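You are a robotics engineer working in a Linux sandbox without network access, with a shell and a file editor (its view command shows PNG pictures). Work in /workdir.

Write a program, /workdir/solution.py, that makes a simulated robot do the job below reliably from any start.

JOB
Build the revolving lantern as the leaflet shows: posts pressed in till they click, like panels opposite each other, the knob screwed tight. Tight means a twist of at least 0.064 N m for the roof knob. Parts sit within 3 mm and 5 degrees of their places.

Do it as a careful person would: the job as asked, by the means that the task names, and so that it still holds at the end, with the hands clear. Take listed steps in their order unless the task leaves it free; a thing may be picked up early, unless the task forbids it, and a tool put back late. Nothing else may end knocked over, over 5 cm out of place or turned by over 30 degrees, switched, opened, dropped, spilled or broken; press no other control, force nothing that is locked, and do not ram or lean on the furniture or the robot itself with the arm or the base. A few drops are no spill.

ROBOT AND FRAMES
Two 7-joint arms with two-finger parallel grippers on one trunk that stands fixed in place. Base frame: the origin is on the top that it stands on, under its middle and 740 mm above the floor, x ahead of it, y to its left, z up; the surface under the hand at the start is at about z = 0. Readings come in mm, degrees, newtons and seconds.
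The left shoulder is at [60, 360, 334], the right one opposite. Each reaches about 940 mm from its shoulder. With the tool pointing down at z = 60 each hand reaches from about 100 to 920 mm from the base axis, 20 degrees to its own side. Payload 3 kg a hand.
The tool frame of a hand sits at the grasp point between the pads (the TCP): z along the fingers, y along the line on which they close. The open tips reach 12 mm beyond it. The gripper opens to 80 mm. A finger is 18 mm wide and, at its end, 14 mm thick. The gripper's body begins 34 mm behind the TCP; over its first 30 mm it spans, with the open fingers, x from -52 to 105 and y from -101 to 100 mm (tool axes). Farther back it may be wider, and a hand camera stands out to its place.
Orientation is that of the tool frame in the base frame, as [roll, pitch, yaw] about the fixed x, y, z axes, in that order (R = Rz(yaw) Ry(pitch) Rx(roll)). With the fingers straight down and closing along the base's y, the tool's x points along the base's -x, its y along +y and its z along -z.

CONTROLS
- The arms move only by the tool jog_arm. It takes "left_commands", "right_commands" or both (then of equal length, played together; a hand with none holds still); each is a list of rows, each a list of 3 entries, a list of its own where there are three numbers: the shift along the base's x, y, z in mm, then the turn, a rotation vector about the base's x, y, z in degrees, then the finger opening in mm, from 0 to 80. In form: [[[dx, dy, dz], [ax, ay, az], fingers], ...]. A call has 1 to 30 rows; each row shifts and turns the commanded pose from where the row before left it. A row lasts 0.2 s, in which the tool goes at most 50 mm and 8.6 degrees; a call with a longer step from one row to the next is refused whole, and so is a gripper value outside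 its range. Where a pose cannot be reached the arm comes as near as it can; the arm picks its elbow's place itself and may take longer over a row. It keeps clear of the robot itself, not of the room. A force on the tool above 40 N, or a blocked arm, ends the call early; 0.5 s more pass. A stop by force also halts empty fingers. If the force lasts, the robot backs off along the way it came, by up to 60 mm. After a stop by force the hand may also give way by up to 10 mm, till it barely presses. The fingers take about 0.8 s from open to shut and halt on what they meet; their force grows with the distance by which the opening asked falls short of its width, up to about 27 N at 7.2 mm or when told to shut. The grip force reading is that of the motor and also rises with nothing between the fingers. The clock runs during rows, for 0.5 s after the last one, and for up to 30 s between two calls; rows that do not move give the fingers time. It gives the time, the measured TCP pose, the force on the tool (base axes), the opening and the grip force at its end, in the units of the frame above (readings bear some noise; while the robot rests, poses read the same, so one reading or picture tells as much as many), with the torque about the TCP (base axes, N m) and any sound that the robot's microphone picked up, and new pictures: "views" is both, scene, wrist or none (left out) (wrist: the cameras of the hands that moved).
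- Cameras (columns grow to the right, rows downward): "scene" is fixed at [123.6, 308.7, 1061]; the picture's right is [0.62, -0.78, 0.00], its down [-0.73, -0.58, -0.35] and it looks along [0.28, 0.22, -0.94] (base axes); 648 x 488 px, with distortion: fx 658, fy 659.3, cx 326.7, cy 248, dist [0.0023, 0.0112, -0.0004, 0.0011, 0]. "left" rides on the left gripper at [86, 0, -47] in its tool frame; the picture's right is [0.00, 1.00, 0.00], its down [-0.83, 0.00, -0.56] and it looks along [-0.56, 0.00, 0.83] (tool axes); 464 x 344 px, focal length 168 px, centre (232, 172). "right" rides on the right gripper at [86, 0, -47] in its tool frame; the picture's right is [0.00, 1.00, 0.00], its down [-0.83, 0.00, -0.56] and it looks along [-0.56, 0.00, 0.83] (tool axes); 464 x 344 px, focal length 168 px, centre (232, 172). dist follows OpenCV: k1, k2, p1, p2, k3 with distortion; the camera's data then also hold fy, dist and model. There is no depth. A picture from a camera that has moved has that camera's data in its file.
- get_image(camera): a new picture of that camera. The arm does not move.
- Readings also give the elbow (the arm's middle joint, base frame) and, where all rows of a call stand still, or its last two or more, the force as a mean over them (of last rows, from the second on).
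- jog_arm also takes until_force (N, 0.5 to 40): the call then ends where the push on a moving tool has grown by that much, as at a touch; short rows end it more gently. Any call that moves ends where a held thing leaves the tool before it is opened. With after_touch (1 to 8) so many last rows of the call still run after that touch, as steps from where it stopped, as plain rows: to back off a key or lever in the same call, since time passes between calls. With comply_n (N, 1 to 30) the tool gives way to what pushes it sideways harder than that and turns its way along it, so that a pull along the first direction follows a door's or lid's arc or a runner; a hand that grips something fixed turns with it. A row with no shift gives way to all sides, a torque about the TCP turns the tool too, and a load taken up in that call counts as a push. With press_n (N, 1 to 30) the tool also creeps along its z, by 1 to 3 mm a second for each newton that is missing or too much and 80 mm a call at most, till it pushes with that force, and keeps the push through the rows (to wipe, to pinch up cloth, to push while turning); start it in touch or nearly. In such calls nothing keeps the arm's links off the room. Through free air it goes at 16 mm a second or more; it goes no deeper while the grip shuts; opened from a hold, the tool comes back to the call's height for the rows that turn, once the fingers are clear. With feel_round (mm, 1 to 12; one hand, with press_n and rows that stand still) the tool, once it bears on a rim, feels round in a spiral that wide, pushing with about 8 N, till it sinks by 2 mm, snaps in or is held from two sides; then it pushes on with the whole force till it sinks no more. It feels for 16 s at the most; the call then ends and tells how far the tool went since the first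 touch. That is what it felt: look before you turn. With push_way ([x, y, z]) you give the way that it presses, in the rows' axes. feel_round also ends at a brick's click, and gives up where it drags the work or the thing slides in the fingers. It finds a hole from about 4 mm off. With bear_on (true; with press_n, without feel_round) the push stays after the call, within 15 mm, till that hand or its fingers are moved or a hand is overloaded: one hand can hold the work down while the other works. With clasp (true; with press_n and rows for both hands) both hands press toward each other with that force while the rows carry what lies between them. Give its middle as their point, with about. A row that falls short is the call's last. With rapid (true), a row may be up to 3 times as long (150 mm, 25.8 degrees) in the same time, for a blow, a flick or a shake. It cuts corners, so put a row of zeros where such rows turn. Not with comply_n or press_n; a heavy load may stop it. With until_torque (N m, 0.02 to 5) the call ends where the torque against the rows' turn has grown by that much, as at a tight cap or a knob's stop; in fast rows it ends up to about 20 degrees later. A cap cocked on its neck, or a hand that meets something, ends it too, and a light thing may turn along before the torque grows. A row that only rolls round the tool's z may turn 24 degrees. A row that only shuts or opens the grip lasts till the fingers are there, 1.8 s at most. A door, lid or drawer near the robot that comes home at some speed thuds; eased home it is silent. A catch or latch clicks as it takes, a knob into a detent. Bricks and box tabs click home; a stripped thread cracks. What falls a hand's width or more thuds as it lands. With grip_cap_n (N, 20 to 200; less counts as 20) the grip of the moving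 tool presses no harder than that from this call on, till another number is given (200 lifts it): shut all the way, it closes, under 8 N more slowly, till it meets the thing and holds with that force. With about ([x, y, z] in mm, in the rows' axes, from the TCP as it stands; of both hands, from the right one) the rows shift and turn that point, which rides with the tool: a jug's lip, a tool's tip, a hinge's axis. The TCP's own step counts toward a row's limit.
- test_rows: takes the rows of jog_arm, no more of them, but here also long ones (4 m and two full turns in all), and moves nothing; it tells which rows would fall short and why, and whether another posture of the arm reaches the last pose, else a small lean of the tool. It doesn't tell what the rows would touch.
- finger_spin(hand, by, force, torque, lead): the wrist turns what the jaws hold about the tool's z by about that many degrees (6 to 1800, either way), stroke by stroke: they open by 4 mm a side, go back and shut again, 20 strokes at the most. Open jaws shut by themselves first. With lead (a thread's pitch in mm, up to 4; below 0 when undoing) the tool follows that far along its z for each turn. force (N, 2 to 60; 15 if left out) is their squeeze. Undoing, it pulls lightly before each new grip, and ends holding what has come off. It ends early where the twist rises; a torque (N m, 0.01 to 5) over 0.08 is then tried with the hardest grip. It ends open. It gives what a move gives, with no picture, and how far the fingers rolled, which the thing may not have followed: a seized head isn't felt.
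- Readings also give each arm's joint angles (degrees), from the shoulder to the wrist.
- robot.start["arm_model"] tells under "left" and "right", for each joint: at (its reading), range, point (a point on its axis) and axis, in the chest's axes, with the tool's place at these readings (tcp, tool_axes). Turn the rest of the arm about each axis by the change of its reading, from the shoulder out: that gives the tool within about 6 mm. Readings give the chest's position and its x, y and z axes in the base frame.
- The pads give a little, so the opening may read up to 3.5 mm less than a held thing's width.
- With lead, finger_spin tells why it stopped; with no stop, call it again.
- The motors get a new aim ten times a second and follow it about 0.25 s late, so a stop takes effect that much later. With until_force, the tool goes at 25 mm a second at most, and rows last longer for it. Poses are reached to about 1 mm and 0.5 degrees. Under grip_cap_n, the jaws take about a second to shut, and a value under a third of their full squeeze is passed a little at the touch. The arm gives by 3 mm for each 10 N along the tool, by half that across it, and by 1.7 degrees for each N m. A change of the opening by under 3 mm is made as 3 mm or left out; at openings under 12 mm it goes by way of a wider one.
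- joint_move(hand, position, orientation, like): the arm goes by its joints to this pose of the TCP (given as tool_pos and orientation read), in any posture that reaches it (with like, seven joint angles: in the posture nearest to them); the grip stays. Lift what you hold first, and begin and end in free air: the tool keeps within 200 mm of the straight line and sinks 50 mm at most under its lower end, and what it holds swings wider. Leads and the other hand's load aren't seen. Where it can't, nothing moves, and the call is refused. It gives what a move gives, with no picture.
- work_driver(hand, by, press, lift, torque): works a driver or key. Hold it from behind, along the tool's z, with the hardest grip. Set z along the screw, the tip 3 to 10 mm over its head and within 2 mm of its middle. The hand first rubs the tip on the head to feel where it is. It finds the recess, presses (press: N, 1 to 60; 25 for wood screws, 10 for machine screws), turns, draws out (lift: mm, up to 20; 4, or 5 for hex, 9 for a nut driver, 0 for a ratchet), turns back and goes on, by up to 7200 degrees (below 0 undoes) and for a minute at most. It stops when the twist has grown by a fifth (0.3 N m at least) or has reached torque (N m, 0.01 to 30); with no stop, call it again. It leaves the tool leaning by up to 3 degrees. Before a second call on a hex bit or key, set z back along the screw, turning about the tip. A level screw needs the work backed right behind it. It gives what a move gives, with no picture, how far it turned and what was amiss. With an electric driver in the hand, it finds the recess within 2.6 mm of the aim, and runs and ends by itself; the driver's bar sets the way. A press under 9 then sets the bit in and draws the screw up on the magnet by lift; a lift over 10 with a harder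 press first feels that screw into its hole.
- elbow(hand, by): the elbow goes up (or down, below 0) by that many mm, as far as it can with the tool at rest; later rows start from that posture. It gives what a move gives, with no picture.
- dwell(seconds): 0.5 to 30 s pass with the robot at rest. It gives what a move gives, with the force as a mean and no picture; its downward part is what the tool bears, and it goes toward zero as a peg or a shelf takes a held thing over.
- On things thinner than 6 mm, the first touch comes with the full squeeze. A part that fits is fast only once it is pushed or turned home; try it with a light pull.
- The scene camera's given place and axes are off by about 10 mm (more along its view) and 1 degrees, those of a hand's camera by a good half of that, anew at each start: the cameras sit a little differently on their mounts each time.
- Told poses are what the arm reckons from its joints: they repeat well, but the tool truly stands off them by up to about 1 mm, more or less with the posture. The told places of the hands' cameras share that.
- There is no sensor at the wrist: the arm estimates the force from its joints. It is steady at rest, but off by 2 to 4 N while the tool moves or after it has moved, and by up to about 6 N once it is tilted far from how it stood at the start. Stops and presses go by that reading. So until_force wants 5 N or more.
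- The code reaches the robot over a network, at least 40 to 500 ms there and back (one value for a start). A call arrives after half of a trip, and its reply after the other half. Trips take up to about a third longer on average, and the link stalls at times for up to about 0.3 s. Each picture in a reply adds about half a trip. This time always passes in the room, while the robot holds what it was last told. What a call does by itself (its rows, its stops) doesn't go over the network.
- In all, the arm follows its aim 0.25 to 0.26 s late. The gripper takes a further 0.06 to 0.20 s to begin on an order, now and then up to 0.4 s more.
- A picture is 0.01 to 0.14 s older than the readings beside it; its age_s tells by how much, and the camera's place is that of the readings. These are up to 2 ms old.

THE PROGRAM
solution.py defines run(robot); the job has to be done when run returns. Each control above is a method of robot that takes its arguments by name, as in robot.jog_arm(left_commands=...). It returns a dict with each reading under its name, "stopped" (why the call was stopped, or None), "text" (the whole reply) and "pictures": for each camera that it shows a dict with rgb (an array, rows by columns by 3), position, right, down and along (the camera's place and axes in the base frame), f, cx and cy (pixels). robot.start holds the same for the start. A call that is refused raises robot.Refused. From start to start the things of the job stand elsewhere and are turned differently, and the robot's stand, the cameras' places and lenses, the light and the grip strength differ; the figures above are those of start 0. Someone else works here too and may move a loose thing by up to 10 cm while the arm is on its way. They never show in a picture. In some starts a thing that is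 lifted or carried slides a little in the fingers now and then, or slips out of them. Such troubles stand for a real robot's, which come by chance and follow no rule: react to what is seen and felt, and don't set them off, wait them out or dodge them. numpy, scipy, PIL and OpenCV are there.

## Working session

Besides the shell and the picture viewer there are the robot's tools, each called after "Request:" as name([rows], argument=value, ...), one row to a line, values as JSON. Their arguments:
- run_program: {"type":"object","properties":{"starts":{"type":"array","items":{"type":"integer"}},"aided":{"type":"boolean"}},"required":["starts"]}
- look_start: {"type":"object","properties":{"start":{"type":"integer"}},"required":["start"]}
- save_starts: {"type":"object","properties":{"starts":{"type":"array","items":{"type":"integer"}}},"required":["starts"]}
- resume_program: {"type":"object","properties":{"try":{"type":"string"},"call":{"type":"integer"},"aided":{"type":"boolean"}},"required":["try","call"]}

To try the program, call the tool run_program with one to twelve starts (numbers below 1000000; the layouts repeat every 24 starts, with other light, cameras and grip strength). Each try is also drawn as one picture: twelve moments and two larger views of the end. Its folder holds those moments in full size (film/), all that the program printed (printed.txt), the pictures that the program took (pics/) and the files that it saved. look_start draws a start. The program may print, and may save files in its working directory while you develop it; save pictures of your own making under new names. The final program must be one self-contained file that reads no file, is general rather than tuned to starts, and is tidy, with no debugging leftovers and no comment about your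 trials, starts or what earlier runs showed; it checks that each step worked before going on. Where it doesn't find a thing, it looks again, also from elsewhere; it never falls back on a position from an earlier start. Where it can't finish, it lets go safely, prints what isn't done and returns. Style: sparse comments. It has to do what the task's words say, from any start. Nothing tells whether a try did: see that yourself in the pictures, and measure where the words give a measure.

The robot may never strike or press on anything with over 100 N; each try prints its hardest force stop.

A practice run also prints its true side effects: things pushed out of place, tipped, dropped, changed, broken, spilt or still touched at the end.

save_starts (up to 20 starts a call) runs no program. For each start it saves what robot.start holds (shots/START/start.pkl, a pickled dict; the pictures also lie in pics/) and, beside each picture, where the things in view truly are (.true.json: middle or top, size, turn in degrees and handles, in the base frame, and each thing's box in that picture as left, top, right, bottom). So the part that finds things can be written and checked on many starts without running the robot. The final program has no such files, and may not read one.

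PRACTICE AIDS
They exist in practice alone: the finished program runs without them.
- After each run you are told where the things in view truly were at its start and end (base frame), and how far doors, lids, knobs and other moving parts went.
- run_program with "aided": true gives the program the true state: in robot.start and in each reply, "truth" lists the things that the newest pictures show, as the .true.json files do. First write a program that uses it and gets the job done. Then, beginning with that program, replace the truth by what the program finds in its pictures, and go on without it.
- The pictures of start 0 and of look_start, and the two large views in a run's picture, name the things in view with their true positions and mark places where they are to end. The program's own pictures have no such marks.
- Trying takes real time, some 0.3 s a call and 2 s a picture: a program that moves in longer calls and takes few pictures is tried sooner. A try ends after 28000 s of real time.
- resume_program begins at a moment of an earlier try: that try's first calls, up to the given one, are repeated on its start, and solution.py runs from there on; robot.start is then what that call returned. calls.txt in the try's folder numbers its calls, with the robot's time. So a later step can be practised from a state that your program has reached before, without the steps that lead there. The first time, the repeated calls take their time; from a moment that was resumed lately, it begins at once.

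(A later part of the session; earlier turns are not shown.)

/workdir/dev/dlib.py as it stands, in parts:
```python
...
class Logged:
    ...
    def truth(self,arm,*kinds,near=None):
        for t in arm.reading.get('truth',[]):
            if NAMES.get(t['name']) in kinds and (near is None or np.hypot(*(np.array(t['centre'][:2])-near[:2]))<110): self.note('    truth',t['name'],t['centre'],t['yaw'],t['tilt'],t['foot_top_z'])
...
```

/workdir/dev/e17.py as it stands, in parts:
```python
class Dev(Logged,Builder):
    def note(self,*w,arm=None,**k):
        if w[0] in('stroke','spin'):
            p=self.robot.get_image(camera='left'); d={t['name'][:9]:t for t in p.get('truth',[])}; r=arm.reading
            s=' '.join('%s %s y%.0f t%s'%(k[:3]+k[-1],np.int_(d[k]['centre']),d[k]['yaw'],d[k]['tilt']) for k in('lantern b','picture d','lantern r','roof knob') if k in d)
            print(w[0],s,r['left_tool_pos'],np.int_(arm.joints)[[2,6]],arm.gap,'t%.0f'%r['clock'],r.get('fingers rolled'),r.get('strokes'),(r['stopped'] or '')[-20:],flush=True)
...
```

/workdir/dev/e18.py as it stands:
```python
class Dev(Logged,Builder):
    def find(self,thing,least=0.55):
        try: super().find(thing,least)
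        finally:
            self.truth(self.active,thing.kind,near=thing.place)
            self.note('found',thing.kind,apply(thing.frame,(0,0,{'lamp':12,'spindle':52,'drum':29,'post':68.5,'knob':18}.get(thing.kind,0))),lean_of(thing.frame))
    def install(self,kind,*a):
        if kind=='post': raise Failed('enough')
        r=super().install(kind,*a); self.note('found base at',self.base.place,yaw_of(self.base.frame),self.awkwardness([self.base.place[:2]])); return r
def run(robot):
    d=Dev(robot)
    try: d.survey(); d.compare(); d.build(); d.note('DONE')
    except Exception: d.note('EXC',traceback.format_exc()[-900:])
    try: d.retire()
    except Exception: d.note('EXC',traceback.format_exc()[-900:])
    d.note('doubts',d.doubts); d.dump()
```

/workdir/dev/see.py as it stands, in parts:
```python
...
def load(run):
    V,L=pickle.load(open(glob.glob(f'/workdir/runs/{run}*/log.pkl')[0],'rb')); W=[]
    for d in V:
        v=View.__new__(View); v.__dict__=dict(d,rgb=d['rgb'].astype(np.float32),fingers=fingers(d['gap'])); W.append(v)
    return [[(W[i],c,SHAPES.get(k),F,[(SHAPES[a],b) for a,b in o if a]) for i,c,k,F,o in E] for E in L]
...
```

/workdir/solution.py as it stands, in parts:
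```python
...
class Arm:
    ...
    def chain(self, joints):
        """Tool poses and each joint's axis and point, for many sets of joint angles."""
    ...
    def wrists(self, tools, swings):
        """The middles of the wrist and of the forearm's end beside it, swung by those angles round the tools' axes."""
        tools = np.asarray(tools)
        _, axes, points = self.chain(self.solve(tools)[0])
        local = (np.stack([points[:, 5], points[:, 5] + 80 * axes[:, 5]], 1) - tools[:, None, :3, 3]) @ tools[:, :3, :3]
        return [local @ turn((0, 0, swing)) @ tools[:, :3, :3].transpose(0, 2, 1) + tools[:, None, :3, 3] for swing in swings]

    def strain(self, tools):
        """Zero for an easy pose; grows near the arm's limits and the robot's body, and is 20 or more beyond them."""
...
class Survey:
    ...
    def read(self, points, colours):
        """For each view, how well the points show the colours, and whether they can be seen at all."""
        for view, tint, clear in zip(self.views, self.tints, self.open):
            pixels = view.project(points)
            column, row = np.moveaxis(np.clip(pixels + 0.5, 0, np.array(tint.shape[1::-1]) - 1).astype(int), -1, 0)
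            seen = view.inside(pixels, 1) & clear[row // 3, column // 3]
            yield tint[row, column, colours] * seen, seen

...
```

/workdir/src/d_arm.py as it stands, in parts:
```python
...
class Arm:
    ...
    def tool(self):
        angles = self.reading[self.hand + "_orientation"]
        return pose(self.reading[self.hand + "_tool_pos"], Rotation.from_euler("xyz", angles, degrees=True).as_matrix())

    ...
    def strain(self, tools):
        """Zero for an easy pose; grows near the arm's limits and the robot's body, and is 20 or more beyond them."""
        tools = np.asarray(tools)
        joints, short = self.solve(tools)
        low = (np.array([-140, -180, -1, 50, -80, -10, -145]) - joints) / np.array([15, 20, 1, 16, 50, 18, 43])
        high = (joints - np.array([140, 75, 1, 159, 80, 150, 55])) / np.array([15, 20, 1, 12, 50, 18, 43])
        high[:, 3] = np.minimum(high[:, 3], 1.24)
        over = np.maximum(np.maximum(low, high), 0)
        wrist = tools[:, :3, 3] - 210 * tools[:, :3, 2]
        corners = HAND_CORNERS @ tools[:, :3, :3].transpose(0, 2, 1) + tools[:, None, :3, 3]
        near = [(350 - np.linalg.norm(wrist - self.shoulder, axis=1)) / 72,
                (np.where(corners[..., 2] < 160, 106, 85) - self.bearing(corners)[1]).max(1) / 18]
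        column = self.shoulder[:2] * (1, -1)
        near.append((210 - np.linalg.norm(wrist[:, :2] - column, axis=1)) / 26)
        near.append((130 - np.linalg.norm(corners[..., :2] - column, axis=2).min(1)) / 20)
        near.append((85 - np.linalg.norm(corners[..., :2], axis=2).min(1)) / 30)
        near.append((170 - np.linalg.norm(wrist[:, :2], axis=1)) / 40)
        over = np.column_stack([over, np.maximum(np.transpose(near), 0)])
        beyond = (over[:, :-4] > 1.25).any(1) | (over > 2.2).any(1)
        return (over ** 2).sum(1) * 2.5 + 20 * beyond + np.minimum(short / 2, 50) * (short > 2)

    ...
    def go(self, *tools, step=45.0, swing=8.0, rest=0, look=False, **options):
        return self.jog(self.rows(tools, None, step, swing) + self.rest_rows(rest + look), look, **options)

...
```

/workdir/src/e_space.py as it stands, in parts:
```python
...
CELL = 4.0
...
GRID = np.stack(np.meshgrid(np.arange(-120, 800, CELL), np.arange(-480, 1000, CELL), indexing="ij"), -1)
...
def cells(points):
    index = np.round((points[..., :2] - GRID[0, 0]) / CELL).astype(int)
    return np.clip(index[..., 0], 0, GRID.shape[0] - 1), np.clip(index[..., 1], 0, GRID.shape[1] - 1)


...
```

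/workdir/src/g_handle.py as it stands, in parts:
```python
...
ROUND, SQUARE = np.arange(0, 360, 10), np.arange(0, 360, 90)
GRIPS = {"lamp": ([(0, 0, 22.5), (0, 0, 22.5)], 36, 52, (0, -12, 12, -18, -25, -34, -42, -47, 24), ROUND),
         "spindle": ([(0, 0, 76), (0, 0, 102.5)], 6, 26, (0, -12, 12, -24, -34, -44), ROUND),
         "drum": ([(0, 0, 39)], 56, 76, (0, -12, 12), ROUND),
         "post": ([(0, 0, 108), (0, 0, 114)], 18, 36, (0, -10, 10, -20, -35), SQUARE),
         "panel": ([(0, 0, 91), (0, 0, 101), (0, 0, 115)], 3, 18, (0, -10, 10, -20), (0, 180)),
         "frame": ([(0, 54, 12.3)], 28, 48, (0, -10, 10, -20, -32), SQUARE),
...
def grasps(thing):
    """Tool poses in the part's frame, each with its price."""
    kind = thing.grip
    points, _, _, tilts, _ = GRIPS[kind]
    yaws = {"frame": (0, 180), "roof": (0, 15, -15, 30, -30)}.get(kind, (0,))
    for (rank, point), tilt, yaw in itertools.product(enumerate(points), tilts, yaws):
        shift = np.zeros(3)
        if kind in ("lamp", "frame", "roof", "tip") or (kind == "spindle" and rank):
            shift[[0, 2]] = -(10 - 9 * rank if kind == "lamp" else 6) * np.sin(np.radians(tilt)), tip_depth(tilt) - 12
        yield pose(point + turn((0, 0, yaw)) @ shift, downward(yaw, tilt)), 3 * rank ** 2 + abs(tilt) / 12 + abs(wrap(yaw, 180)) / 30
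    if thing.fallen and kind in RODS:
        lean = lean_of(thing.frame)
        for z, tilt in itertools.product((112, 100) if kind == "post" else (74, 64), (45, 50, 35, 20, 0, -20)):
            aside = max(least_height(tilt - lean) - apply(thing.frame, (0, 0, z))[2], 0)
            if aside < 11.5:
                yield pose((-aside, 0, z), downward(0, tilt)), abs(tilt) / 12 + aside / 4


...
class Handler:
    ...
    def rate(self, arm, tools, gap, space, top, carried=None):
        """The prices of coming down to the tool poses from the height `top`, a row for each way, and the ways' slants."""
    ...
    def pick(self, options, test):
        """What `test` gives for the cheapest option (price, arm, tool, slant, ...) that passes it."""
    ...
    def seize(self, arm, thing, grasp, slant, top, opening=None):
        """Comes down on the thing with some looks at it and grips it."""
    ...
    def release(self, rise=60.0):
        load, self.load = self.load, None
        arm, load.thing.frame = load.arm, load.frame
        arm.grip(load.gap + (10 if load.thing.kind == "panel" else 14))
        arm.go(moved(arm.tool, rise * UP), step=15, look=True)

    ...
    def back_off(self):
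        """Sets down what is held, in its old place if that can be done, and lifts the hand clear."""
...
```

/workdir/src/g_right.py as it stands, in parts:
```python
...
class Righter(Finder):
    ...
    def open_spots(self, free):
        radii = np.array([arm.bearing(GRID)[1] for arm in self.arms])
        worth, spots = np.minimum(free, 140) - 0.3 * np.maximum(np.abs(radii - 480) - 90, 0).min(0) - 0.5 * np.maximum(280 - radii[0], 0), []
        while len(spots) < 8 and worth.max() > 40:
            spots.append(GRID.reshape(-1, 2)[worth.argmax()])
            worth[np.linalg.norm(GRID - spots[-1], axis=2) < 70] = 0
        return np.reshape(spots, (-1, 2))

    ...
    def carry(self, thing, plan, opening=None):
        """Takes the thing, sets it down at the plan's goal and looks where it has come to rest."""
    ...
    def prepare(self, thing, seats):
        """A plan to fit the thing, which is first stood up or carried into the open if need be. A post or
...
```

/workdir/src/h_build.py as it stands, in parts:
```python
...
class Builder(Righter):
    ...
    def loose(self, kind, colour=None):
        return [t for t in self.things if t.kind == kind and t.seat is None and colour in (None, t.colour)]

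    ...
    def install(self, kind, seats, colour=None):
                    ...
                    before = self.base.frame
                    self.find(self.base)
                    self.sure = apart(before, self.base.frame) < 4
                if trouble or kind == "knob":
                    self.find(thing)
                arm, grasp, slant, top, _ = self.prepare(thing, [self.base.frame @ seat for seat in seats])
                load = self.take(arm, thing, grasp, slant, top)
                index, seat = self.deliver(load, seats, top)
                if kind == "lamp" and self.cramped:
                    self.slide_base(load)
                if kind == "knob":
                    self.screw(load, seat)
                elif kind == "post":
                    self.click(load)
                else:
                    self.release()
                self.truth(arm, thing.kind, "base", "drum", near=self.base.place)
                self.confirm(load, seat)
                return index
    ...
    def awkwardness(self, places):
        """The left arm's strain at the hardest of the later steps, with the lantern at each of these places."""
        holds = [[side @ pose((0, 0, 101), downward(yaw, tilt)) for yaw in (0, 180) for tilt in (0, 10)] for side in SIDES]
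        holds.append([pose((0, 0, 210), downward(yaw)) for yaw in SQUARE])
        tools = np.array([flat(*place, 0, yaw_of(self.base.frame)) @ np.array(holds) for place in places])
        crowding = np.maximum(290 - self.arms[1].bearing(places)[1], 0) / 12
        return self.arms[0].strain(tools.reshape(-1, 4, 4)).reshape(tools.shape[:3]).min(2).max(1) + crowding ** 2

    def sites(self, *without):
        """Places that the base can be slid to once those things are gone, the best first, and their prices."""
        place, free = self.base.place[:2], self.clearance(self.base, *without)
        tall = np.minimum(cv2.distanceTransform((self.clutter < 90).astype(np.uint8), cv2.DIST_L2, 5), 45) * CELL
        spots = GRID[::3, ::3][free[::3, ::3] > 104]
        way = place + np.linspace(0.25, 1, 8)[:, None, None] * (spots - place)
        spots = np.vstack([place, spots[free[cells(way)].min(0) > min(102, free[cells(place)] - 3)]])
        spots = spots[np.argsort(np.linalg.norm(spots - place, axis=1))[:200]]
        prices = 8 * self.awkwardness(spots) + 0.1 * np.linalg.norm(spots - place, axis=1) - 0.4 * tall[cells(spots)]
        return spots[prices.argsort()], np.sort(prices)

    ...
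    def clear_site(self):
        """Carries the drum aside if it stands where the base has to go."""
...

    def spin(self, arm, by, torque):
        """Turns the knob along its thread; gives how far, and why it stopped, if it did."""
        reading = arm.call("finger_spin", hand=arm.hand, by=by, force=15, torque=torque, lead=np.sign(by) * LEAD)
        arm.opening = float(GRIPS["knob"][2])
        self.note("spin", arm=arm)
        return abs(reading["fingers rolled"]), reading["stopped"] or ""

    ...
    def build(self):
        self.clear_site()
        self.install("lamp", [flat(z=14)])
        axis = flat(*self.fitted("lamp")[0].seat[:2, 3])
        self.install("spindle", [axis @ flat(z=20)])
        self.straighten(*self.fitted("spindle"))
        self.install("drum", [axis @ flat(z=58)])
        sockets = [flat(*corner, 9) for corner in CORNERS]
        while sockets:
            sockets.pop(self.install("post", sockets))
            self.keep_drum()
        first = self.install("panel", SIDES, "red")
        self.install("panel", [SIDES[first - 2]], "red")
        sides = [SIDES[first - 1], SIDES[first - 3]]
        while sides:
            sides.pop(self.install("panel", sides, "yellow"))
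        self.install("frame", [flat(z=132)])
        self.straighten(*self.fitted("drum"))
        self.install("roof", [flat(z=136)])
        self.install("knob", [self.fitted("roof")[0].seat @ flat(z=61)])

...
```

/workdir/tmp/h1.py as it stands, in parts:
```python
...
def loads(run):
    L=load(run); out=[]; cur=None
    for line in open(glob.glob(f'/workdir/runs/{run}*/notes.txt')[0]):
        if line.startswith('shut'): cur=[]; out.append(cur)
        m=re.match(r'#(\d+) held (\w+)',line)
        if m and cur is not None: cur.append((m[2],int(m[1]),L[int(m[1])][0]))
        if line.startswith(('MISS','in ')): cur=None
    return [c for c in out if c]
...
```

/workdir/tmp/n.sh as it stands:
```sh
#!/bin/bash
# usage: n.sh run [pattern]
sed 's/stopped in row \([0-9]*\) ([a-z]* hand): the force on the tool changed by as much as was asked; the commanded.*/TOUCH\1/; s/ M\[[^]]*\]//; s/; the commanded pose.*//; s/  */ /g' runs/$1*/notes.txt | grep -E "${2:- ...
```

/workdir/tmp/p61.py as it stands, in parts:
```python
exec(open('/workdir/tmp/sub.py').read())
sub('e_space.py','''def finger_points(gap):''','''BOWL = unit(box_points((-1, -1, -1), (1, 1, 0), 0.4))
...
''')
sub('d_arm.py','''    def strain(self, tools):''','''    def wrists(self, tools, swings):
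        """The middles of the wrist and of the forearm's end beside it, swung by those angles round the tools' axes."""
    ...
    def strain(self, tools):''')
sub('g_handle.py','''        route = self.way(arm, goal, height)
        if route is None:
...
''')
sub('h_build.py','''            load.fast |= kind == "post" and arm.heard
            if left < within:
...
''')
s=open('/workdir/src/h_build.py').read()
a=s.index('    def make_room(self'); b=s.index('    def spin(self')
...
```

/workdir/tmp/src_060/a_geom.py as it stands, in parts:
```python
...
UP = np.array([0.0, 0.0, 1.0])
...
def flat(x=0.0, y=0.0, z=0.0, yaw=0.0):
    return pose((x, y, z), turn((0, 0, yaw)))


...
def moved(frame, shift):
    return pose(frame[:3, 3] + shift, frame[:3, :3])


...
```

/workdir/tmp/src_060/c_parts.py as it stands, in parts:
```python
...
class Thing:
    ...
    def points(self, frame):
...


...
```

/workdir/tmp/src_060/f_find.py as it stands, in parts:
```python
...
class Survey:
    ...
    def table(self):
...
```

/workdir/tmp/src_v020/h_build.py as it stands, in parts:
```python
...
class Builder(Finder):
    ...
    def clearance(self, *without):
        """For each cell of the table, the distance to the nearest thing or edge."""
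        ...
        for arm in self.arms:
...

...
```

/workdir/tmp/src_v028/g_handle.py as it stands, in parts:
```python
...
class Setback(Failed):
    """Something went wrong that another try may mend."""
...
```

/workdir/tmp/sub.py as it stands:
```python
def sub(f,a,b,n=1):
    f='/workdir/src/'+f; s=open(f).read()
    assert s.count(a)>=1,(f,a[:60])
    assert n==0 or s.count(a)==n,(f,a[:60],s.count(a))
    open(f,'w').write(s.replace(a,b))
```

```bash
cd /workdir; for s in 48 55 56 60 62 63 67 70; do echo "== $s"; tmp/n.sh 061_start$s "^(sites|dragged|found|Setback|LOST|MISS|set |REROUTE|JOINT|HARD|BUMP|Blocked|in )" 150; done
```

```text
== 48
sites [420. 276.] -48.35 [360. 276.] -18.68
set l t208 [156.4 776.7 38.8] F[ 2.1 -2.3 2.3] gap 53.9/14 
found drum [156.04 776.2 29. ] 0.00
sites [420. 276.] -48.35 [420. 276.] -48.35
in 15.24 l t273 [347.2 284. 39.4] F[ 1.8 0.2 -0.8] gap 35.1/30 TOUCH6
dragged [420. 276.] -48.33 l t279 [350. 284. 38.7] F[0.6 0.9 0.7] gap 34.9/30 TOUCH2
found base at [346.74 285. -0.15] 30.31 [7.67]
in 20.15 l t323 [347.8 285.9 95.6] F[ 0. -0.7 0.3] gap 5.8/30 TOUCH8
found base at [346.43 285.46 0.04] 30.28 [7.71]
in 57.97 l t361 [346.8 284.7 96.8] F[ 1.2 -1.4 1.5] gap 53.5/12 TOUCH19
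found base at [346.49 284.91 -0.13] 30.18 [7.69]
== 55
sites [228. -24.] -62.31 [228. -24.] -62.31
in 16.11 l t225 [180.5 45.4 37.4] F[-1.2 -0.5 0.8] gap 34.3/27 TOUCH7
dragged [228. -24.] -62.25 l t234 [226.8 -24.8 35.7] F[-0.9 -0.2 -0.3] gap 32.6/29 
found base at [227.7 -22.01 -0.13] 28.57 [0.18]
in 19.86 r t310 [229.5 -23.2 124. ] F[-0.3 -0.2 2. ] gap 3.1/29 TOUCH8
found base at [228.03 -21.99 0.1 ] 28.58 [0.18]
in 58.07 r t346 [229.8 -23.6 97.8] F[ 0.5 -0.1 2.8] gap 56.1/16 TOUCH18
found base at [228.31 -21.91 -0.07] 28.59 [0.18]
== 56
sites [336. 72.] -65.00 [336. 72.] -65.00
Setback: the lamp could not be reached: the left hand could not get to [203. 475. 80.]
JOINT MOVE left hand would fall short: row 2 (row 2: the arm would meet the robot's body; short by 130.0 mm and 0.0 degrees; another posture of the ar
found lamp [197.59 474.39 12. ] 0.00
Setback: the lamp could not be reached: the left hand could not get to [194. 505. 80.]
found lamp [198.8 472.33 12. ] 0.00
in 15.93 l t465 [292.6 103.8 39.3] F[0.8 1.1 1.6] gap 34.9/40 TOUCH6
dragged [336. 72.] -64.99 l t471 [293.7 101.8 38.5] F[1.3 0.6 1.5] gap 34.9/40 TOUCH2
found base at [295.67 104.8 0.13] 5.03 [3.05]
in 20.22 l t526 [293.5 102.6 124.6] F[0.9 0.5 0.7] gap 3.1/40 TOUCH8
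found base at [295.98 104.76 0.03] 4.97 [3.03]
in 58.37 r t586 [294. 104.5 97.7] F[-1.1 2.2 2.5] gap 56.3/28 TOUCH18
found base at [295.62 104.5 0.15] 5.11 [3.02]
== 60
sites [396. 180.] -39.61 [324. 168.] -10.84
set r t214 [549.3 64.4 38.8] F[-0.1 0.9 -0.1] gap 52.8/14 
found drum [548.24 63.95 29. ] 0.00
sites [396. 180.] -39.61 [396. 180.] -39.61
in 15.27 l t299 [254.1 192.5 39.7] F[0.8 0.2 0. ] gap 33.4/41 TOUCH6
dragged [396. 180.] -33.62 l t306 [258.7 191. 39. ] F[4.1 0.1 0.9] gap 32.7/40 TOUCH2
found base at [255.81 196.69 -0.16] 64.49 [34.23]
in 19.83 l t358 [255.2 196.2 96.1] F[ 0.6 1.3 -0.9] gap 6.1/41 TOUCH8
found base at [256.12 196.72 -0.14] 64.46 [34.2]
in 58.83 r t420 [256.4 197. 98. ] F[0. 0.5 0.3] gap 54.0/18 TOUCH18
found base at [256.12 196.57 -0.1 ] 64.55 [34.19]
== 62
sites [396. 180.] -47.60 [300. 180.] 161.33
set r t196 [504.4 36.4 39.6] F[ 3.8 3.6 -1.1] gap 54.0/13 TOUCH5
found drum [504.79 36.39 29. ] 0.00
sites [396. 180.] -47.60 [396. 180.] -47.60
in 15.85 l t270 [220.5 205.2 39.5] F[0.4 1. 1.7] gap 33.1/35 TOUCH6
dragged [408. 204.] -40.29 l t276 [230.4 205.5 39. ] F[ 4.7 2.5 -0.4] gap 32.7/35 TOUCH3
found base at [226.52 209.88 0.02] 43.98 [40.48]
in 20.66 l t323 [225.7 211.7 95.7] F[2.6 1.4 1.4] gap 6.1/35 TOUCH8
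found base at [226.67 210.02 -0.06] 44.07 [40.48]
in 58.12 r t380 [226.2 209.6 97.7] F[ 1.7 3. -2.2] gap 54.7/17 TOUCH18
found base at [226.87 209.55 0.4 ] 43.97 [40.28]
== 63
sites [384. 180.] -43.15 [288. 168.] 161.38
set r t214 [504.6 19.8 39.3] F[-1. -1.8 0.9] gap 53.4/8 TOUCH5
found drum [504.79 19.81 29. ] 0.00
sites [384. 180.] -43.15 [384. 180.] -43.15
in 15.29 l t305 [261.9 178.7 39.3] F[-0.3 -0.9 1. ] gap 34.0/27 TOUCH6
dragged [384. 180.] -37.12 l t316 [385.7 174.6 38.4] F[-1.2 -1.2 -0.3] gap 32.6/24 
found base at [382.12 182.81 0.19] 50.64 [2.06]
in 20.35 l t369 [381.6 178.8 125.2] F[-0.5 -0.3 2.2] gap 2.7/28 TOUCH8
found base at [382.41 183.05 -0.07] 50.76 [2.05]
in 57.97 r t460 [384.6 181.7 97.7] F[-1.1 -0.5 2.2] gap 54.1/10 TOUCH19
found base at [382.88 182.73 -0.06] 50.67 [2.]
== 67
sites [396. 180.] -48.07 [312. 168.] -17.79
set r t203 [528. 52.7 39.1] F[0.7 1.5 2.3] gap 53.6/17 
found drum [527.94 53.03 29. ] 0.00
sites [396. 180.] -48.07 [396. 180.] -48.07
in 15.60 l t289 [234.3 194.6 40.2] F[-1. 1. 2.] gap 34.1/35 TOUCH6
dragged [396. 180.] -48.05 l t295 [236.8 194.3 39.8] F[-0.1 1.1 0.7] gap 34.1/35 TOUCH2
found base at [236.18 200.73 0.01] 17.04 [32.26]
in 19.63 l t344 [237.9 198.1 125.1] F[-0.3 2.4 3.2] gap 3.0/35 TOUCH8
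found base at [236.19 200.69 0.01] 17.02 [32.26]
in 57.55 r t406 [236.8 201. 97.3] F[ 0.3 -0.6 1.8] gap 55.2/22 TOUCH18
found base at [235.9 200.08 -0.1 ] 16.97 [32.25]
== 70
sites [ 240. -132.] -66.81 [ 240. -132.] -66.81
HARD jog_arm t174 right [291. 297. 167.] ['the left upper arm leant on something, up to 19 N']
HARD jog_arm t176 right [297. 302. 196.] ['the left upper arm leant on something, up to 26 N']
Setback: the lamp could not be reached: the right hand could not get to [296. 303. 133.]
found lamp [294.2 299.17 12. ] 0.00
in 16.32 l t260 [ 205.1 -170.1 41. ] F[0.7 0.3 1.4] gap 34.7/30 TOUCH7
dragged [ 240. -132.] -66.83 l t266 [ 223.1 -155.6 40.1] F[3.1 1.2 1.7] gap 34.7/30 TOUCH5
found base at [ 218.24 -148.7 0.58] 85.60 [4.73]
in 20.18 r t327 [ 217.6 -148.8 124.2] F[1.3 1.6 1.8] gap 3.1/30 TOUCH8
found base at [ 217.06 -148.34 -0.37] 85.46 [4.88]
in 58.41 l t386 [ 218.9 -150.8 97.5] F[ 0.6 -1.5 0.2] gap 53.3/8 TOUCH18
found base at [ 218.74 -149.36 0.83] 85.49 [4.81]
```

```bash
cd /workdir && tmp/n.sh 061_start70 . 230 | grep -B12 -A14 -m1 "^HARD"; ls runs/061_start70/film; grep -n "" runs/061_start48/calls.txt | awk '$2>268 && $2<282'
```

```text
stock base [[0.91, 0.93, 0.0], [0.73, 0.37, 0.0]]
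stock frame [[0.92, 0.92, 0.0]]
stock roof [[0.88, 0.91, 0.0]]
stock rack [[0.75, 0.73, 0.0], [0.75, 0.56, 0.0]]
stock stand [[0.79, 0.68, 0.0], [0.79, 0.68, 0.0]]
stock drum [[0.74, 0.78, 0.0]]
stock lamp [[0.85, 0.65, 0.0]]
stock knob [[0.91, 0.86, 92.0], [0.91, 0.85, 92.0]]
#4 align [ 0.64 -6.17 1.52 -0.25 0.16 -0.45 1.54 1.42 -1.03 0.34 -0.19 0.11 -0. 0. 0. -0.1 0.04 -0.08 -0.01 -0.06 0.01] 0.92
sites [ 240. -132.] -66.81 [ 240. -132.] -66.81
posture right 27.72 [ 57. -18. -16. 166. 0. 43. -152.] [ 43. -18. 0. 166. 8. 43. -158.]
== right 6.13 tilt 24 yaw 60 [0. 0.] 
HARD jog_arm t174 right [291. 297. 167.] ['the left upper arm leant on something, up to 19 N']
short r t174 [290.7 297. 167.1] F[1.5 0.7 2.3] gap 51.5/0 the left upper arm leant on something, up to 19 N | stopped in row 2 (left hand): the arm was blocked
HARD jog_arm t176 right [297. 302. 196.] ['the left upper arm leant on something, up to 26 N']
Setback: the lamp could not be reached: the right hand could not get to [296. 303. 133.]
posture right 11.50 [ 61. 63. 24. 33. -15. 110. -165.] [ 69. 61. 0. 34. 4. 109. -170.]
#5 search lamp [[0.82, 0.87, 0.0], [0.82, 0.82, 179.11], [0.82, 0.77, 180.0]] [294.2 299.17 0. ]
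 truth round lamp [294.0, 300.0, 12.0] -159.00 0 [0.0, 24.0]
found lamp [294.2 299.17 12. ] 0.00
posture right 48.19 [ 51. 45. 22. 80. -18. 59. -124.] [ 68. 42. 0. 80. 0. 57. -133.]
posture right 60.70 [-40. 15. -66. 103. 9. 101. -9.] [-100. 7. 0. 103. -0. 100. 0.]
UNWOUND right 3.09 [-95. -8. -4. 118. -0. 79. 0.] r t225 [ -22. -832.3 380.1] F[ 0.6 -1.7 -0.6] gap 79.7/0 
posture left 50.04 [-93. 12. -62. 104. 8. 100. -8.] [-150. 6. 0. 104. 0. 99. -0.]
== left 6.25 tilt 42 yaw -120 [0. 0.] 
#6 refit lamp [ 0.11 1.31 0.08 0. -0. -0. ] 0.88
#7 refit lamp [ 0.24 -0.18 0.26 0. -0. -0.01] 0.88
00_0s.png
01_26s.png
02_48s.png
03_79s.png
04_100s.png
05_122s.png
06_179s.png
07_216s.png
08_260s.png
09_310s.png
10_365s.png
11_408s.png
117:117 269.6 s jog_arm
118:118 271.1 s jog_arm
119:119 273.2 s jog_arm
120:120 275.6 s jog_arm
121:121 276.5 s jog_arm
122:122 277.8 s test_rows
123:123 278.9 s jog_arm
124:124 281.0 s jog_arm
```

View /workdir/runs/061_start70/film/06_179s.png

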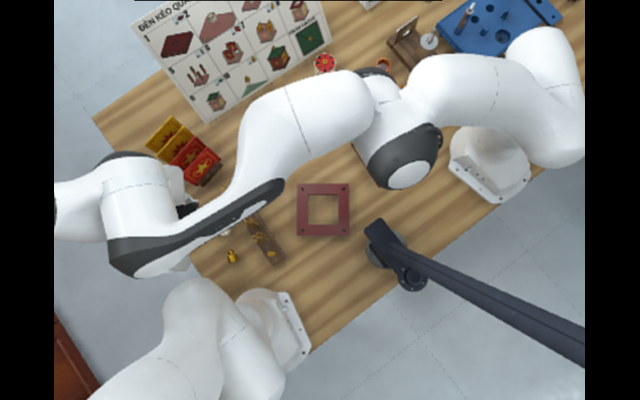

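```bash
cd /workdir && grep -l "upper arm\|forearm\|elbow leant" runs/*/notes.txt | head -20; grep -h "^HARD" runs/0[45]*/notes.txt runs/06*/notes.txt | sed 's/t[0-9]* //' | cut -c1-140 | sort | uniq -c | sort -rn | head -30; tmp/n.sh 061_start56 . 200 | grep -B6 -A3 "^Setback"
```

```text
runs/046_start14/notes.txt
runs/061_start70/notes.txt
      2 HARD jog_arm left [590. 447. 291.] ['stopped in row 3 (left hand): the force on the tool passed its limit at 44 N (the readings are from aft
      1 HARD jog_arm right [379.  96.  26.] ['the right wrist leant on something, up to 41 N']
      1 HARD jog_arm right [379.  96.  26.] ['the right wrist leant on something, up to 11 N']
      1 HARD jog_arm right [379.  95.  86.] ['the right wrist leant on something, up to 10 N']
      1 HARD jog_arm right [297. 302. 196.] ['the left upper arm leant on something, up to 26 N']
      1 HARD jog_arm right [291. 297. 167.] ['the left upper arm leant on something, up to 19 N']
      1 HARD jog_arm right [ 619. -478.  234.] ['stopped in row 2 (right hand): the force on the tool passed its limit at 40 N (the readings are fro
      1 HARD jog_arm left [665. 625.  14.] ['the left forearm leant on something, up to 15 N']
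      1 HARD jog_arm left [591. 447. 289.] ['stopped in row 3 (left hand): the force on the tool passed its limit at 53 N (the readings are from aft
      1 HARD jog_arm left [590. 448. 290.] ['stopped in row 3 (left hand): the force on the tool passed its limit at 46 N (the readings are from aft
      1 HARD jog_arm left [590. 446. 292.] ['stopped in row 3 (left hand): the force on the tool passed its limit at 48 N (the readings are from aft
      1 HARD jog_arm left [589. 447. 292.] ['stopped in row 3 (left hand): the force on the tool passed its limit at 41 N (the readings are from aft
      1 HARD jog_arm left [527. 754. 125.] ['stopped in row 2 (left hand): the force on the tool passed its limit at 47 N (the readings are from aft
      1 HARD jog_arm left [440. 380.  56.] ['stopped in row 2 (left hand): the force on the tool passed its limit at 40 N (the readings are from aft
      1 HARD jog_arm left [348. 284.  37.] ['stopped in row 2 (left hand): the force on the tool passed its limit at 71 N (the readings are from aft
      1 HARD jog_arm left [347. 284.  38.] ['stopped in row 5 (left hand): the force on the tool passed its limit at 40 N (the readings are from aft
      1 HARD jog_arm left [225. -31. 144.] ['stopped in row 2 (left hand): the force on the tool passed its limit at 40 N (the readings are from aft
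posture right 54.79 [-42. 14. -63. 103. 8. 100. -9.] [-100. 7. 0. 103. -0. 100. -0.]
UNWOUND right 2.95 [-96. -7. -4. 118. -0. 79. 0.] r t198 [ -23.5 -833.3 380.1] F[-0.6 0.3 -0.5] gap 79.6/0 
posture left 51.73 [-93. 13. -62. 104. 8. 100. -8.] [-150. 7. 0. 104. 0. 100. -0.]
== left 11.47 tilt 25 yaw -150 [0. 0.] 
#5 refit lamp [ 0.9 0.24 0.08 -0. 0. -0. ] 0.89
short l t217 [201.5 474.8 127.5] F[-0.5 0.9 0.5] gap 52.0/0 left hand out of reach, approached as far as the arm can: row 1 (row 1: the arm would meet the robot's body; short by 24.0 mm and 0.0 degree
Setback: the lamp could not be reached: the left hand could not get to [203. 475. 80.]
posture left 262.15 [ 14. -57. -65. 173. -47. 82. 31.] [-36. -33. 0. 177. -3. 62. -5.]
UNWOUND left 262.15 [ 14. -57. -65. 173. -47. 82. 31.] l t220 [203.3 475.2 160.4] F[-0.5 0.4 -0.6] gap 52.0/0 left hand out of reach, approached as far as the arm can: row 1 (row 1: the arm would meet
posture left 262.15 [ 14. -57. -65. 173. -47. 82. 31.] [-36. -33. 0. 177. -3. 62. -5.]
--
posture right 46.15 [-46. 12. -58. 104. 7. 100. -7.] [-100. 7. 0. 104. 0. 100. -0.]
UNWOUND right 2.44 [-96. -8. -3. 118. -0. 79. 0.] r t373 [ -23.2 -832.9 379.7] F[-0.3 0.2 1.2] gap 79.6/0 
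posture left 4.91 [-141. 7. -9. 103. 1. 100. -1.] [-150. 7. 0. 103. 0. 100. -0.]
== left 13.59 tilt 18 yaw -160 [-0.22 0.87] 
#7 refit lamp [ 1.96 -2.49 0.07 -0. -0. -0. ] 0.89
short l t393 [183.7 542.5 120.1] F[-1.6 2.6 -0.4] gap 52.0/0 left hand out of reach, approached as far as the arm can: row 1 (row 1: the arm would meet the robot's body; short by 28.0 mm and 0.0 degre
Setback: the lamp could not be reached: the left hand could not get to [194. 505. 80.]
posture left 222.56 [ -7. -59. -45. 167. -40. 87. 3.] [-51. -45. 0. 170. -10. 71. -27.]
UNWOUND left 2.83 [-55. -14. -2. 126. -1. 79. 0.] l t401 [297.5 730.2 380.1] F[-1.1 -0.6 -0.3] gap 52.0/0 
#8 search lamp [[0.88, 0.9, 0.0], [0.88, 0.82, 180.0]] [198.8 472.33 0. ]
```

```bash
cd /workdir && cat > tmp/t30.py <<'E'
import pickle,sys,glob
exec(open('/workdir/solution.py').read())
st=pickle.load(open(sorted(glob.glob('shots/*/start.pkl'))[0],'rb'))
class R: start=st
a=Arm(R,'right')
for j in ([61,63,24,33,-15,110,-165],[69,61,0,34,4,109,-170]):
    T,ax,pt=a.chain(np.array([j],float)); w,e=pt[0,5],pt[0,3]; b=w+80*ax[0,5]
    print(T[0,:3,3].round(),T[0,:3,2].round(2),'elbow',e.round(),'wrist',w.round(),'bulge',b.round())
    for t in (0,.2,.4,.6): p=b+t*(e-w); print('  ',t,p.round(),np.linalg.norm(p[:2]-(60,360)).round())
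    T2=T[0].copy(); T2[:3,3]=(291,297,167); W=a.wrists([T2],(0,))[0][0]; print('  at contact',W.round(),np.linalg.norm(W[:,:2]-(60,360),axis=1).round(),a.strain([T2]))
E
python3 tmp/t30.py; grep -n "def robot_shape" -A12 src/c_parts.py
```

```text
[297. 301. 240.] [-0.21 -0.36 -0.91] elbow [184. -68. 411.] wrist [321. 297. 463.] bulge [245. 319. 472.]
   0 [245. 319. 472.] 189.0
   0.2 [217. 246. 461.] 194.0
   0.4 [190. 174. 451.] 227.0
   0.6 [162. 101. 440.] 279.0
  at contact [[307. 295. 391.]
 [233. 325. 397.]] [255. 176.] [0.9]
[297. 301. 240.] [-0.21 -0.36 -0.91] elbow [173. -65. 415.] wrist [313. 299. 464.] bulge [239. 328. 470.]
   0 [239. 328. 470.] 182.0
   0.2 [211. 255. 460.] 184.0
   0.4 [183. 183. 450.] 216.0
   0.6 [155. 110. 440.] 268.0
  at contact [[306. 295. 391.]
 [232. 325. 397.]] [254. 176.] [0.88]
```

```bash
cd /workdir && cat > tmp/p62.py <<'E'
exec(open('/workdir/tmp/sub.py').read())
sub('d_arm.py','''        near.append((130 - np.linalg.norm(corners''','''        _, axes, points = self.chain(joints)
        forearm = [points[:, 5] + side * axes[:, 5] + up * (points[:, 3] - points[:, 5]) for side in (0, 80) for up in (0, 0.25)]
        near.append((235 - np.linalg.norm(np.array(forearm)[..., :2] - column, axis=2).min(0)) / 18)
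        near.append((130 - np.linalg.norm(corners''')
sub('d_arm.py','over[:, :-4]','over[:, :-5]')
E
python3 tmp/p62.py; cat > dev/e19.py <<'E'
class Dev(Logged,Builder): pass
def run(robot):
    d=Dev(robot) if False else None
    st=robot.start
    P=pickle.loads(MODEL); st.setdefault('arm_model',P)
    d=Dev(robot); arm=[a for a in d.arms if a.tool[2,3]<60][0]; arm.opening=0.0
    d.note('start',arm=arm)
    arm.go(moved(arm.tool,3*UP),step=3,rest=2); d.note('lifted',arm=arm)
    for k in range(6):
        arm.go(moved(arm.tool,np.array([12.,-2,0])),step=4,rest=0,until_force=16,look=True); d.note('drag',arm=arm); d.truth(arm,'base','lamp')
    for k in range(2):
        arm.go(moved(arm.tool,np.array([60.,-2,0])*(2*k-1)),step=8,rest=1,until_force=16,look=True); d.note('drag',arm=arm); d.truth(arm,'base','lamp')
    arm.go(moved(arm.tool,-6*UP),step=2.5,until_force=7); d.note('down',arm=arm)
E
cat dev/e17.py | head -20
```

```text
class Dev(Logged,Builder):
    def note(self,*w,arm=None,**k):
        if w[0] in('stroke','spin'):
            p=self.robot.get_image(camera='left'); d={t['name'][:9]:t for t in p.get('truth',[])}; r=arm.reading
            s=' '.join('%s %s y%.0f t%s'%(k[:3]+k[-1],np.int_(d[k]['centre']),d[k]['yaw'],d[k]['tilt']) for k in('lantern b','picture d','lantern r','roof knob') if k in d)
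            print(w[0],s,r['left_tool_pos'],np.int_(arm.joints)[[2,6]],arm.gap,'t%.0f'%r['clock'],r.get('fingers rolled'),r.get('strokes'),(r['stopped'] or '')[-20:],flush=True)
    def track_lantern(self,views):
        return 1
    def refit(self,t,*a,**k): return 0,t.frame
def run(robot):
    d=Dev(robot); L,R=d.arms
    goal=pose((260,50,190),downward(49))
    R.go(*R.arc(R.tool,goal,380,560),goal,look=True)
    B=flat(403,215,0,-41); d.base=Thing('base',B); d.things=[d.base]
    def add(kind,seat,colour=None):
        t=Thing(kind,B@seat,colour); t.seat=seat; d.things.append(t); return t
    add('lamp',flat(z=14)); add('frame',flat(z=132)); roof=add('roof',flat(z=136))
    for c in CORNERS: add('post',flat(*c,9))
    for i,c in enumerate(('red','yellow','red','yellow')): add('panel',SIDES[i],c) if i!=1 else 0
    knob=Thing('knob',flat(402.2,214.6,203.5)); d.things.append(knob); L.opening=0.; d.active=L
```

```bash
cd /workdir && cat > dev/e19.py <<'E'
class Dev(Logged,Builder): pass
def run(robot):
    d=Dev(robot); arm=[a for a in d.arms if a.tool[2,3]<60][0]; arm.opening=0.0
    d.note('start',arm=arm)
    arm.go(moved(arm.tool,3*UP),step=3,rest=2); d.note('lifted',arm=arm)
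    for k in range(4):
        arm.go(moved(arm.tool,np.array([12.,-2,0])),step=4,rest=0,until_force=16,look=True); d.note('drag',arm=arm); d.truth(arm,'base','lamp')
    for k in range(2):
        arm.go(moved(arm.tool,np.array([50.,-2,0])*(2*k-1)),step=8,rest=1,until_force=16,look=True); d.note('drag',arm=arm); d.truth(arm,'base','lamp')
    arm.go(moved(arm.tool,-6*UP),step=2.5,until_force=7); d.note('down',arm=arm)
E
./mk e19
```

```text
(no output)
```

Request:
resume_program(try="061_start48", call=121, aided=true)

```text
start 48: the program ran to its end; ended at 290 s after 8 calls; force stops 0; side effects: lt lamp is still touched; picture: runs/062_start48/film.png
truly, at the start (base frame, mm): lantern base middle [344.0, 285.0, 11.0], turned -150.0 degrees; red lantern panel middle [450.0, 713.0, 59.0], turned -71.0 degrees; yellow lantern panel middle [526.0, 739.0, 59.0], turned -71.0 degrees; red lantern panel middle [488.0, 726.0, 59.0], turned -71.0 degrees; yellow lantern panel middle [564.0, 752.0, 59.0], turned -71.0 degrees; round lamp middle [315.0, 811.0, 12.0], turned -50.0 degrees; brass spindle middle [162.0, 666.0, 56.0], turned -85.0 degrees; picture drum middle [491.0, 307.0, 29.0], turned 103.0 degrees; top frame middle [219.0, 514.0, 6.0], turned 68.0 degrees; lantern roof middle [443.0, 513.0, 36.0], turned -94.0 degrees; grooved post middle [342.0, 680.0, 75.0], turned -85.0 degrees; grooved post middle [297.0, 677.0, 75.0], turned -85.0 degrees; grooved post middle [252.0, 673.0, 75.0], turned -85.0 degrees; grooved post middle [207.0, 669.0, 75.0], turned -85.0 degrees; roof knob middle [259.0, 748.0, 13.0], turned 168.0 degrees; mill leaflet middle [649.0, -135.0, 133.0], turned -90.0 degrees
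truly, at the end (base frame, mm): lantern base middle [354.0, 277.0, 11.0], turned -150.0 degrees; red lantern panel middle [450.0, 713.0, 59.0], turned -71.0 degrees; yellow lantern panel middle [526.0, 739.0, 59.0], turned -71.0 degrees; red lantern panel middle [488.0, 726.0, 59.0], turned -71.0 degrees; yellow lantern panel middle [564.0, 752.0, 59.0], turned -71.0 degrees; round lamp middle [352.0, 278.0, 31.0], turned -131.0 degrees; brass spindle middle [162.0, 666.0, 56.0], turned -85.0 degrees; picture drum middle [156.0, 777.0, 29.0], turned 64.0 degrees; top frame middle [219.0, 514.0, 6.0], turned 68.0 degrees; lantern roof middle [443.0, 513.0, 36.0], turned -94.0 degrees; grooved post middle [342.0, 680.0, 75.0], turned -85.0 degrees; grooved post middle [297.0, 677.0, 75.0], turned -85.0 degrees; grooved post middle [252.0, 673.0, 75.0], turned -85.0 degrees; grooved post middle [207.0, 669.0, 75.0], turned -85.0 degrees; roof knob middle [259.0, 748.0, 13.0], turned 168.0 degrees; juice strainer middle [390.0, 150.0, 13.0], turned -90.0 degrees
```

```bash
cd /workdir && ls -d runs/062*; tmp/n.sh 062 . 150
```

```text
runs/062_start48
start l t276 [348.1 283.7 39.1] F[ 3.2 -0.8 4.9] gap 34.9/30 
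lifted l t278 [346.9 284.4 40.2] F[ 1. 0.6 -1.3] gap 34.9/30 
drag l t279 [359.1 282.2 40.3] F[-0.6 -1.4 -1.9] gap 34.9/30 
 truth lantern base [354.0, 283.0, 11.0] -150.00 0 [0.0, 22.0]
 truth round lamp [356.0, 283.0, 27.0] -149.00 1 [15.0, 39.0]
drag l t281 [371.1 280.2 40.1] F[-0.4 -0.8 -0.7] gap 34.9/30 
 truth lantern base [366.0, 281.0, 11.0] -150.00 0 [0.0, 22.0]
 truth round lamp [367.0, 282.0, 27.0] -149.00 2 [14.0, 40.0]
drag l t282 [383. 278.4 40.3] F[-1.2 -0.1 -1.1] gap 34.9/30 
 truth lantern base [377.0, 280.0, 11.0] -150.00 0 [0.0, 22.0]
 truth round lamp [379.0, 280.0, 27.0] -149.00 3 [14.0, 41.0]
drag l t284 [394.1 276.2 40.3] F[-2.5 0.4 0.2] gap 34.9/30 
 truth lantern base [389.0, 278.0, 11.0] -150.00 0 [0.0, 22.0]
 truth round lamp [390.0, 278.0, 27.0] -148.00 4 [13.0, 41.0]
drag l t287 [347.7 277.6 42.5] F[ 4.8 -1.6 4.6] gap 32.9/30 
 truth lantern base [353.0, 277.0, 11.0] -150.00 0 [0.0, 22.0]
 truth round lamp [349.0, 277.0, 31.0] -131.00 20 [12.0, 50.0]
drag l t288 [352. 278. 41.9] F[-0.5 -1.3 5. ] gap 32.9/30 TOUCH3
 truth lantern base [354.0, 277.0, 11.0] -150.00 0 [0.0, 22.0]
 truth round lamp [353.0, 278.0, 31.0] -131.00 19 [12.0, 50.0]
down l t290 [351.7 278.2 42. ] F[-0.1 -0.6 0.3] gap 32.9/30 TOUCH2
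```

```bash
cd /workdir && sed -n 1,62p src/c_parts.py; sed -n 152,185p src/c_parts.py; ls runs/061_start48/pics | head -30
```

```text
# ---------------------------------------------------------------- the kit (mm; each part's origin is its foot)

BASE_TOP, SOCKET = 22.0, 54.0
CORNERS = [(SOCKET, SOCKET), (-SOCKET, SOCKET), (-SOCKET, -SOCKET), (SOCKET, -SOCKET)]
RACK_PITCH, PANEL_PITCH = 45.0, 40.0
RODS, SLIM = ("post", "spindle"), ("post", "spindle", "panel")


def base_shape():
    shape = Shape()
    shape.square(68, 22, ANY, 20)
    shape.square(70, 0, RED, 10)
    shape.ring(18.6, 22, ANY, 24)
    for corner in CORNERS:
        shape.square(5.6, 22, DARK, 4, corner)
    shape.block((-68, -68, 0), (68, 68, 22))
    shape.block((-70, -70, 0), (70, 70, 4))
    return shape


def lamp_shape():
    shape = Shape()
    shape.cone(18, 0, 18, 21.6, WHITE, 6)
    shape.ring(17.9, 21.6, LIGHT, 32)
    shape.ring(18, 0, WHITE, 24)
    shape.ring(5.2, 21.6, DARK, 16)
    return shape


def spindle_shape():
    shape = Shape()
    for r0, z0, r1, z1, count in ((3, 1.5, 3, 21, 5), (6.8, 23, 6.8, 36, 5), (6.8, 36, 5, 41.1, 2), (2.9, 42, 2.9, 85, 14),
                                  (5.35, 85, 5.35, 88.3, 0), (2, 88.3, 2, 99.2, 4), (2, 99.2, 0.6, 104, 2)):
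        shape.cone(r0, z0, r1, z1, BRASS, count)
    shape.ring(5.35, 88.3, ANY, 12)
    shape.ring(5, 41.1, ANY, 10)
    shape.ring(6.8, 23.2, BRASS, 12)
    return shape


def drum_shape():
    shape = Shape()
    shape.cone(28, 0.2, 28, 49.8, ANY, 8)
    shape.cone(21, 50, 21, 55, count=0)
    shape.cone(6, 55, 6, 58, count=0)
    shape.ring(28, 49.8, LIGHT, 32)
    shape.ring(28, 0.2, ANY, 32, side=UP)
    shape.ring(26.2, 0.4, DARK, 24)
    shape.cone(28, 0.2, 28, 3, count=0, sides=36)
    shape.ring(6.05, 58, ANY, 16)
    shape.ring(2.1, 58, DARK, 8)
    return shape


def post_shape():
    shape = Shape()
    for k in range(4):
        x, y = flat(yaw=90 * k)[:3, :2].T
        for side in (-y, y):
            groove, corner = 9.05 * x + 2.05 * side, 9.05 * (x + side)
            mouth = 7.8 * x + 3.7 * side + 122.9 * UP
class Thing:
    """A part with its frame in the room; `slot` is its frame in its holder's, `seat` that in the base's once it is fitted."""

    def __init__(self, kind, frame=None, colour=None, holder=None, slot=None):
        self.kind, self.frame, self.colour, self.holder, self.slot = kind, frame, colour, holder, slot
        self.shape, self.grip, self.seat = SHAPES[kind], kind, None

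    @property
    def place(self):
        return self.frame[:3, 3]

    @property
    def fallen(self):
        return lean_of(self.frame) > 15

    def points(self, frame):
        return apply(frame, self.shape.outline(np.array([500.0, 0, 0]))[::3, :3])


def refine(kind, frame, views, others, shift, reaches):
    """Fits a thing that rests near `frame` to the views."""
    fallen = lean_of(frame) > 15
    slim = kind in SLIM and not fallen
    pivot = (0, 0, MIDDLE.get(kind, 0) * fallen)
    lean = 2.0 if slim or fallen else 0.05
    spread = (shift, shift, 0.6 if fallen else 0.25, lean, lean, 10.0 if fallen else max(shift, 1))

    def layout(x):
        return [(view, view.camera, SHAPES[kind], swayed(frame, x, pivot), others) for view in views]

    x, share, level = fit(layout, spread, reaches)
    if slim and shift > 1.5:
        along = unit((frame - views[-1].camera)[:2, 3])
        starts = [x + np.append(step * along, np.zeros(4)) for step in (-5, -2.5, 2.5, 5)]
000_left.json
000_left.png
000_right.json
000_right.png
000_scene.json
000_scene.png
009_right.json
009_right.png
013_right.json
013_right.png
026_left.json
026_left.png
030_left.json
030_left.png
033_left.json
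033_left.png
041_left.json
041_left.png
047_left.json
047_left.png
052_left.json
052_left.png
065_right.json
065_right.png
071_right.json
071_right.png
077_right.json
077_right.png
096_left.json
096_left.png
```

```bash
cd /workdir && cat > tmp/p63.py <<'E'
exec(open('/workdir/tmp/sub.py').read())
s=open('/workdir/src/h_build.py').read()
a=s.index('    def sites(self'); b=s.index('    def spin(self')
s=s[:a]+'''    def site(self, *without):
        """The best place that the base can be slid to once those things are gone, and its price."""
        place, free = self.base.place[:2], self.clearance(self.base, *without)
        tall = np.minimum(cv2.distanceTransform((self.clutter < 90).astype(np.uint8), cv2.DIST_L2, 5), 45) * CELL
        spots = GRID[::3, ::3][free[::3, ::3] > 104]
        way = place + np.linspace(0.25, 1, 8)[:, None, None] * (spots - place)
        spots = np.vstack([place, spots[free[cells(way)].min(0) > min(102, free[cells(place)] - 3)]])
        spots = spots[np.argsort(np.linalg.norm(spots - place, axis=1))[:200]]
        prices = 8 * self.awkwardness(spots) + 0.1 * np.linalg.norm(spots - place, axis=1) - 0.4 * tall[cells(spots)]
        return spots[prices.argmin()], prices.min()

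    def slide_base(self, shift):
        """Grips the base between its well and its side and slides it over the table."""
        base, space, options = self.base, self.space(self.base), []
        holds = [(base.frame @ flat(yaw=yaw) @ grasp, price) for yaw in SQUARE for grasp, price in grasps(base)]
        for arm in self.arms:
            tools = [moved(tool, share * shift) for share in np.linspace(0, 1, 4) for tool, _ in holds]
            prices = self.rate(arm, tools, GRIPS["base"][2], space, 200)[0][0].reshape(4, -1).max(0)
            options += [(price + extra, arm, tool, np.zeros(3), 200, [moved(tool, shift)]) for price, (tool, extra) in zip(prices, holds)]
        plan = self.pick(options, self.feasible)
        if not plan:
            raise Setback("no hand can slide the base")
        arm, grasp, slant, top, _ = plan
        self.seize(arm, base, grasp, slant, top)
        arm.go(moved(arm.tool, shift), step=8, rest=1, until_force=18)
        self.note("dragged", shift, arm=arm)
        self.release()
        self.find(base)

    def make_room(self):
        """Moves the base, and first the drum if that is in the way, where no hand could finish the lantern."""
        drum, = self.loose("drum")
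        for _ in range(5):
            place = self.base.place[:2]
            if self.awkwardness([place])[0] < 3:
                return
            (near, dearer), (spot, price) = self.site(), self.site(drum)
            self.note("sites", near, dearer, spot, price)
            thing = drum if price < dearer - 6 else self.base
            try:
                if thing is drum:
                    aside = np.linalg.norm(GRID[..., None, :] - np.linspace(place, spot, 12), axis=3).min(2) - 100
                    spots = self.open_spots(np.minimum(self.clearance(drum), aside))
                    self.carry(drum, self.prepare(drum, [flat(*spot) for spot in spots]))
                elif np.linalg.norm(near - place) > 15:
                    self.slide_base(np.append(near - place, 0))
            except Setback as setback:
                self.note("Setback:", setback)
                self.back_off()
                self.find(thing)

'''+s[b:]
open('/workdir/src/h_build.py','w').write(s)
sub('h_build.py','''                if kind == "lamp" and self.cramped:
                    self.slide_base(load)
''','')
sub('h_build.py','self.clear_site()','self.make_room()')
sub('g_handle.py','''GRIPS = {"lamp":''','''GRIPS = {"base": ([(0, 42.2, 27.8)], 52, 68, (0, -10, 10, -20, -32), SQUARE),
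         "lamp":''')
sub('g_handle.py','''{"frame": (0, 180), "roof"''','''{"base": (0, 180), "frame": (0, 180), "roof"''')
sub('g_handle.py','''if kind in ("lamp", "frame", "roof", "tip")''','''if kind in ("base", "lamp", "frame", "roof", "tip")''')
E
python3 tmp/p63.py && sed -i "s/if kind=='post': raise/if kind=='spindle': raise/" dev/e18.py && ./mk e18; grep -n "GRIPS" src/*.py | grep -v "GRIPS\[" 
```

```text
src/g_handle.py:23:GRIPS = {"base": ([(0, 42.2, 27.8)], 52, 68, (0, -10, 10, -20, -32), SQUARE),
```

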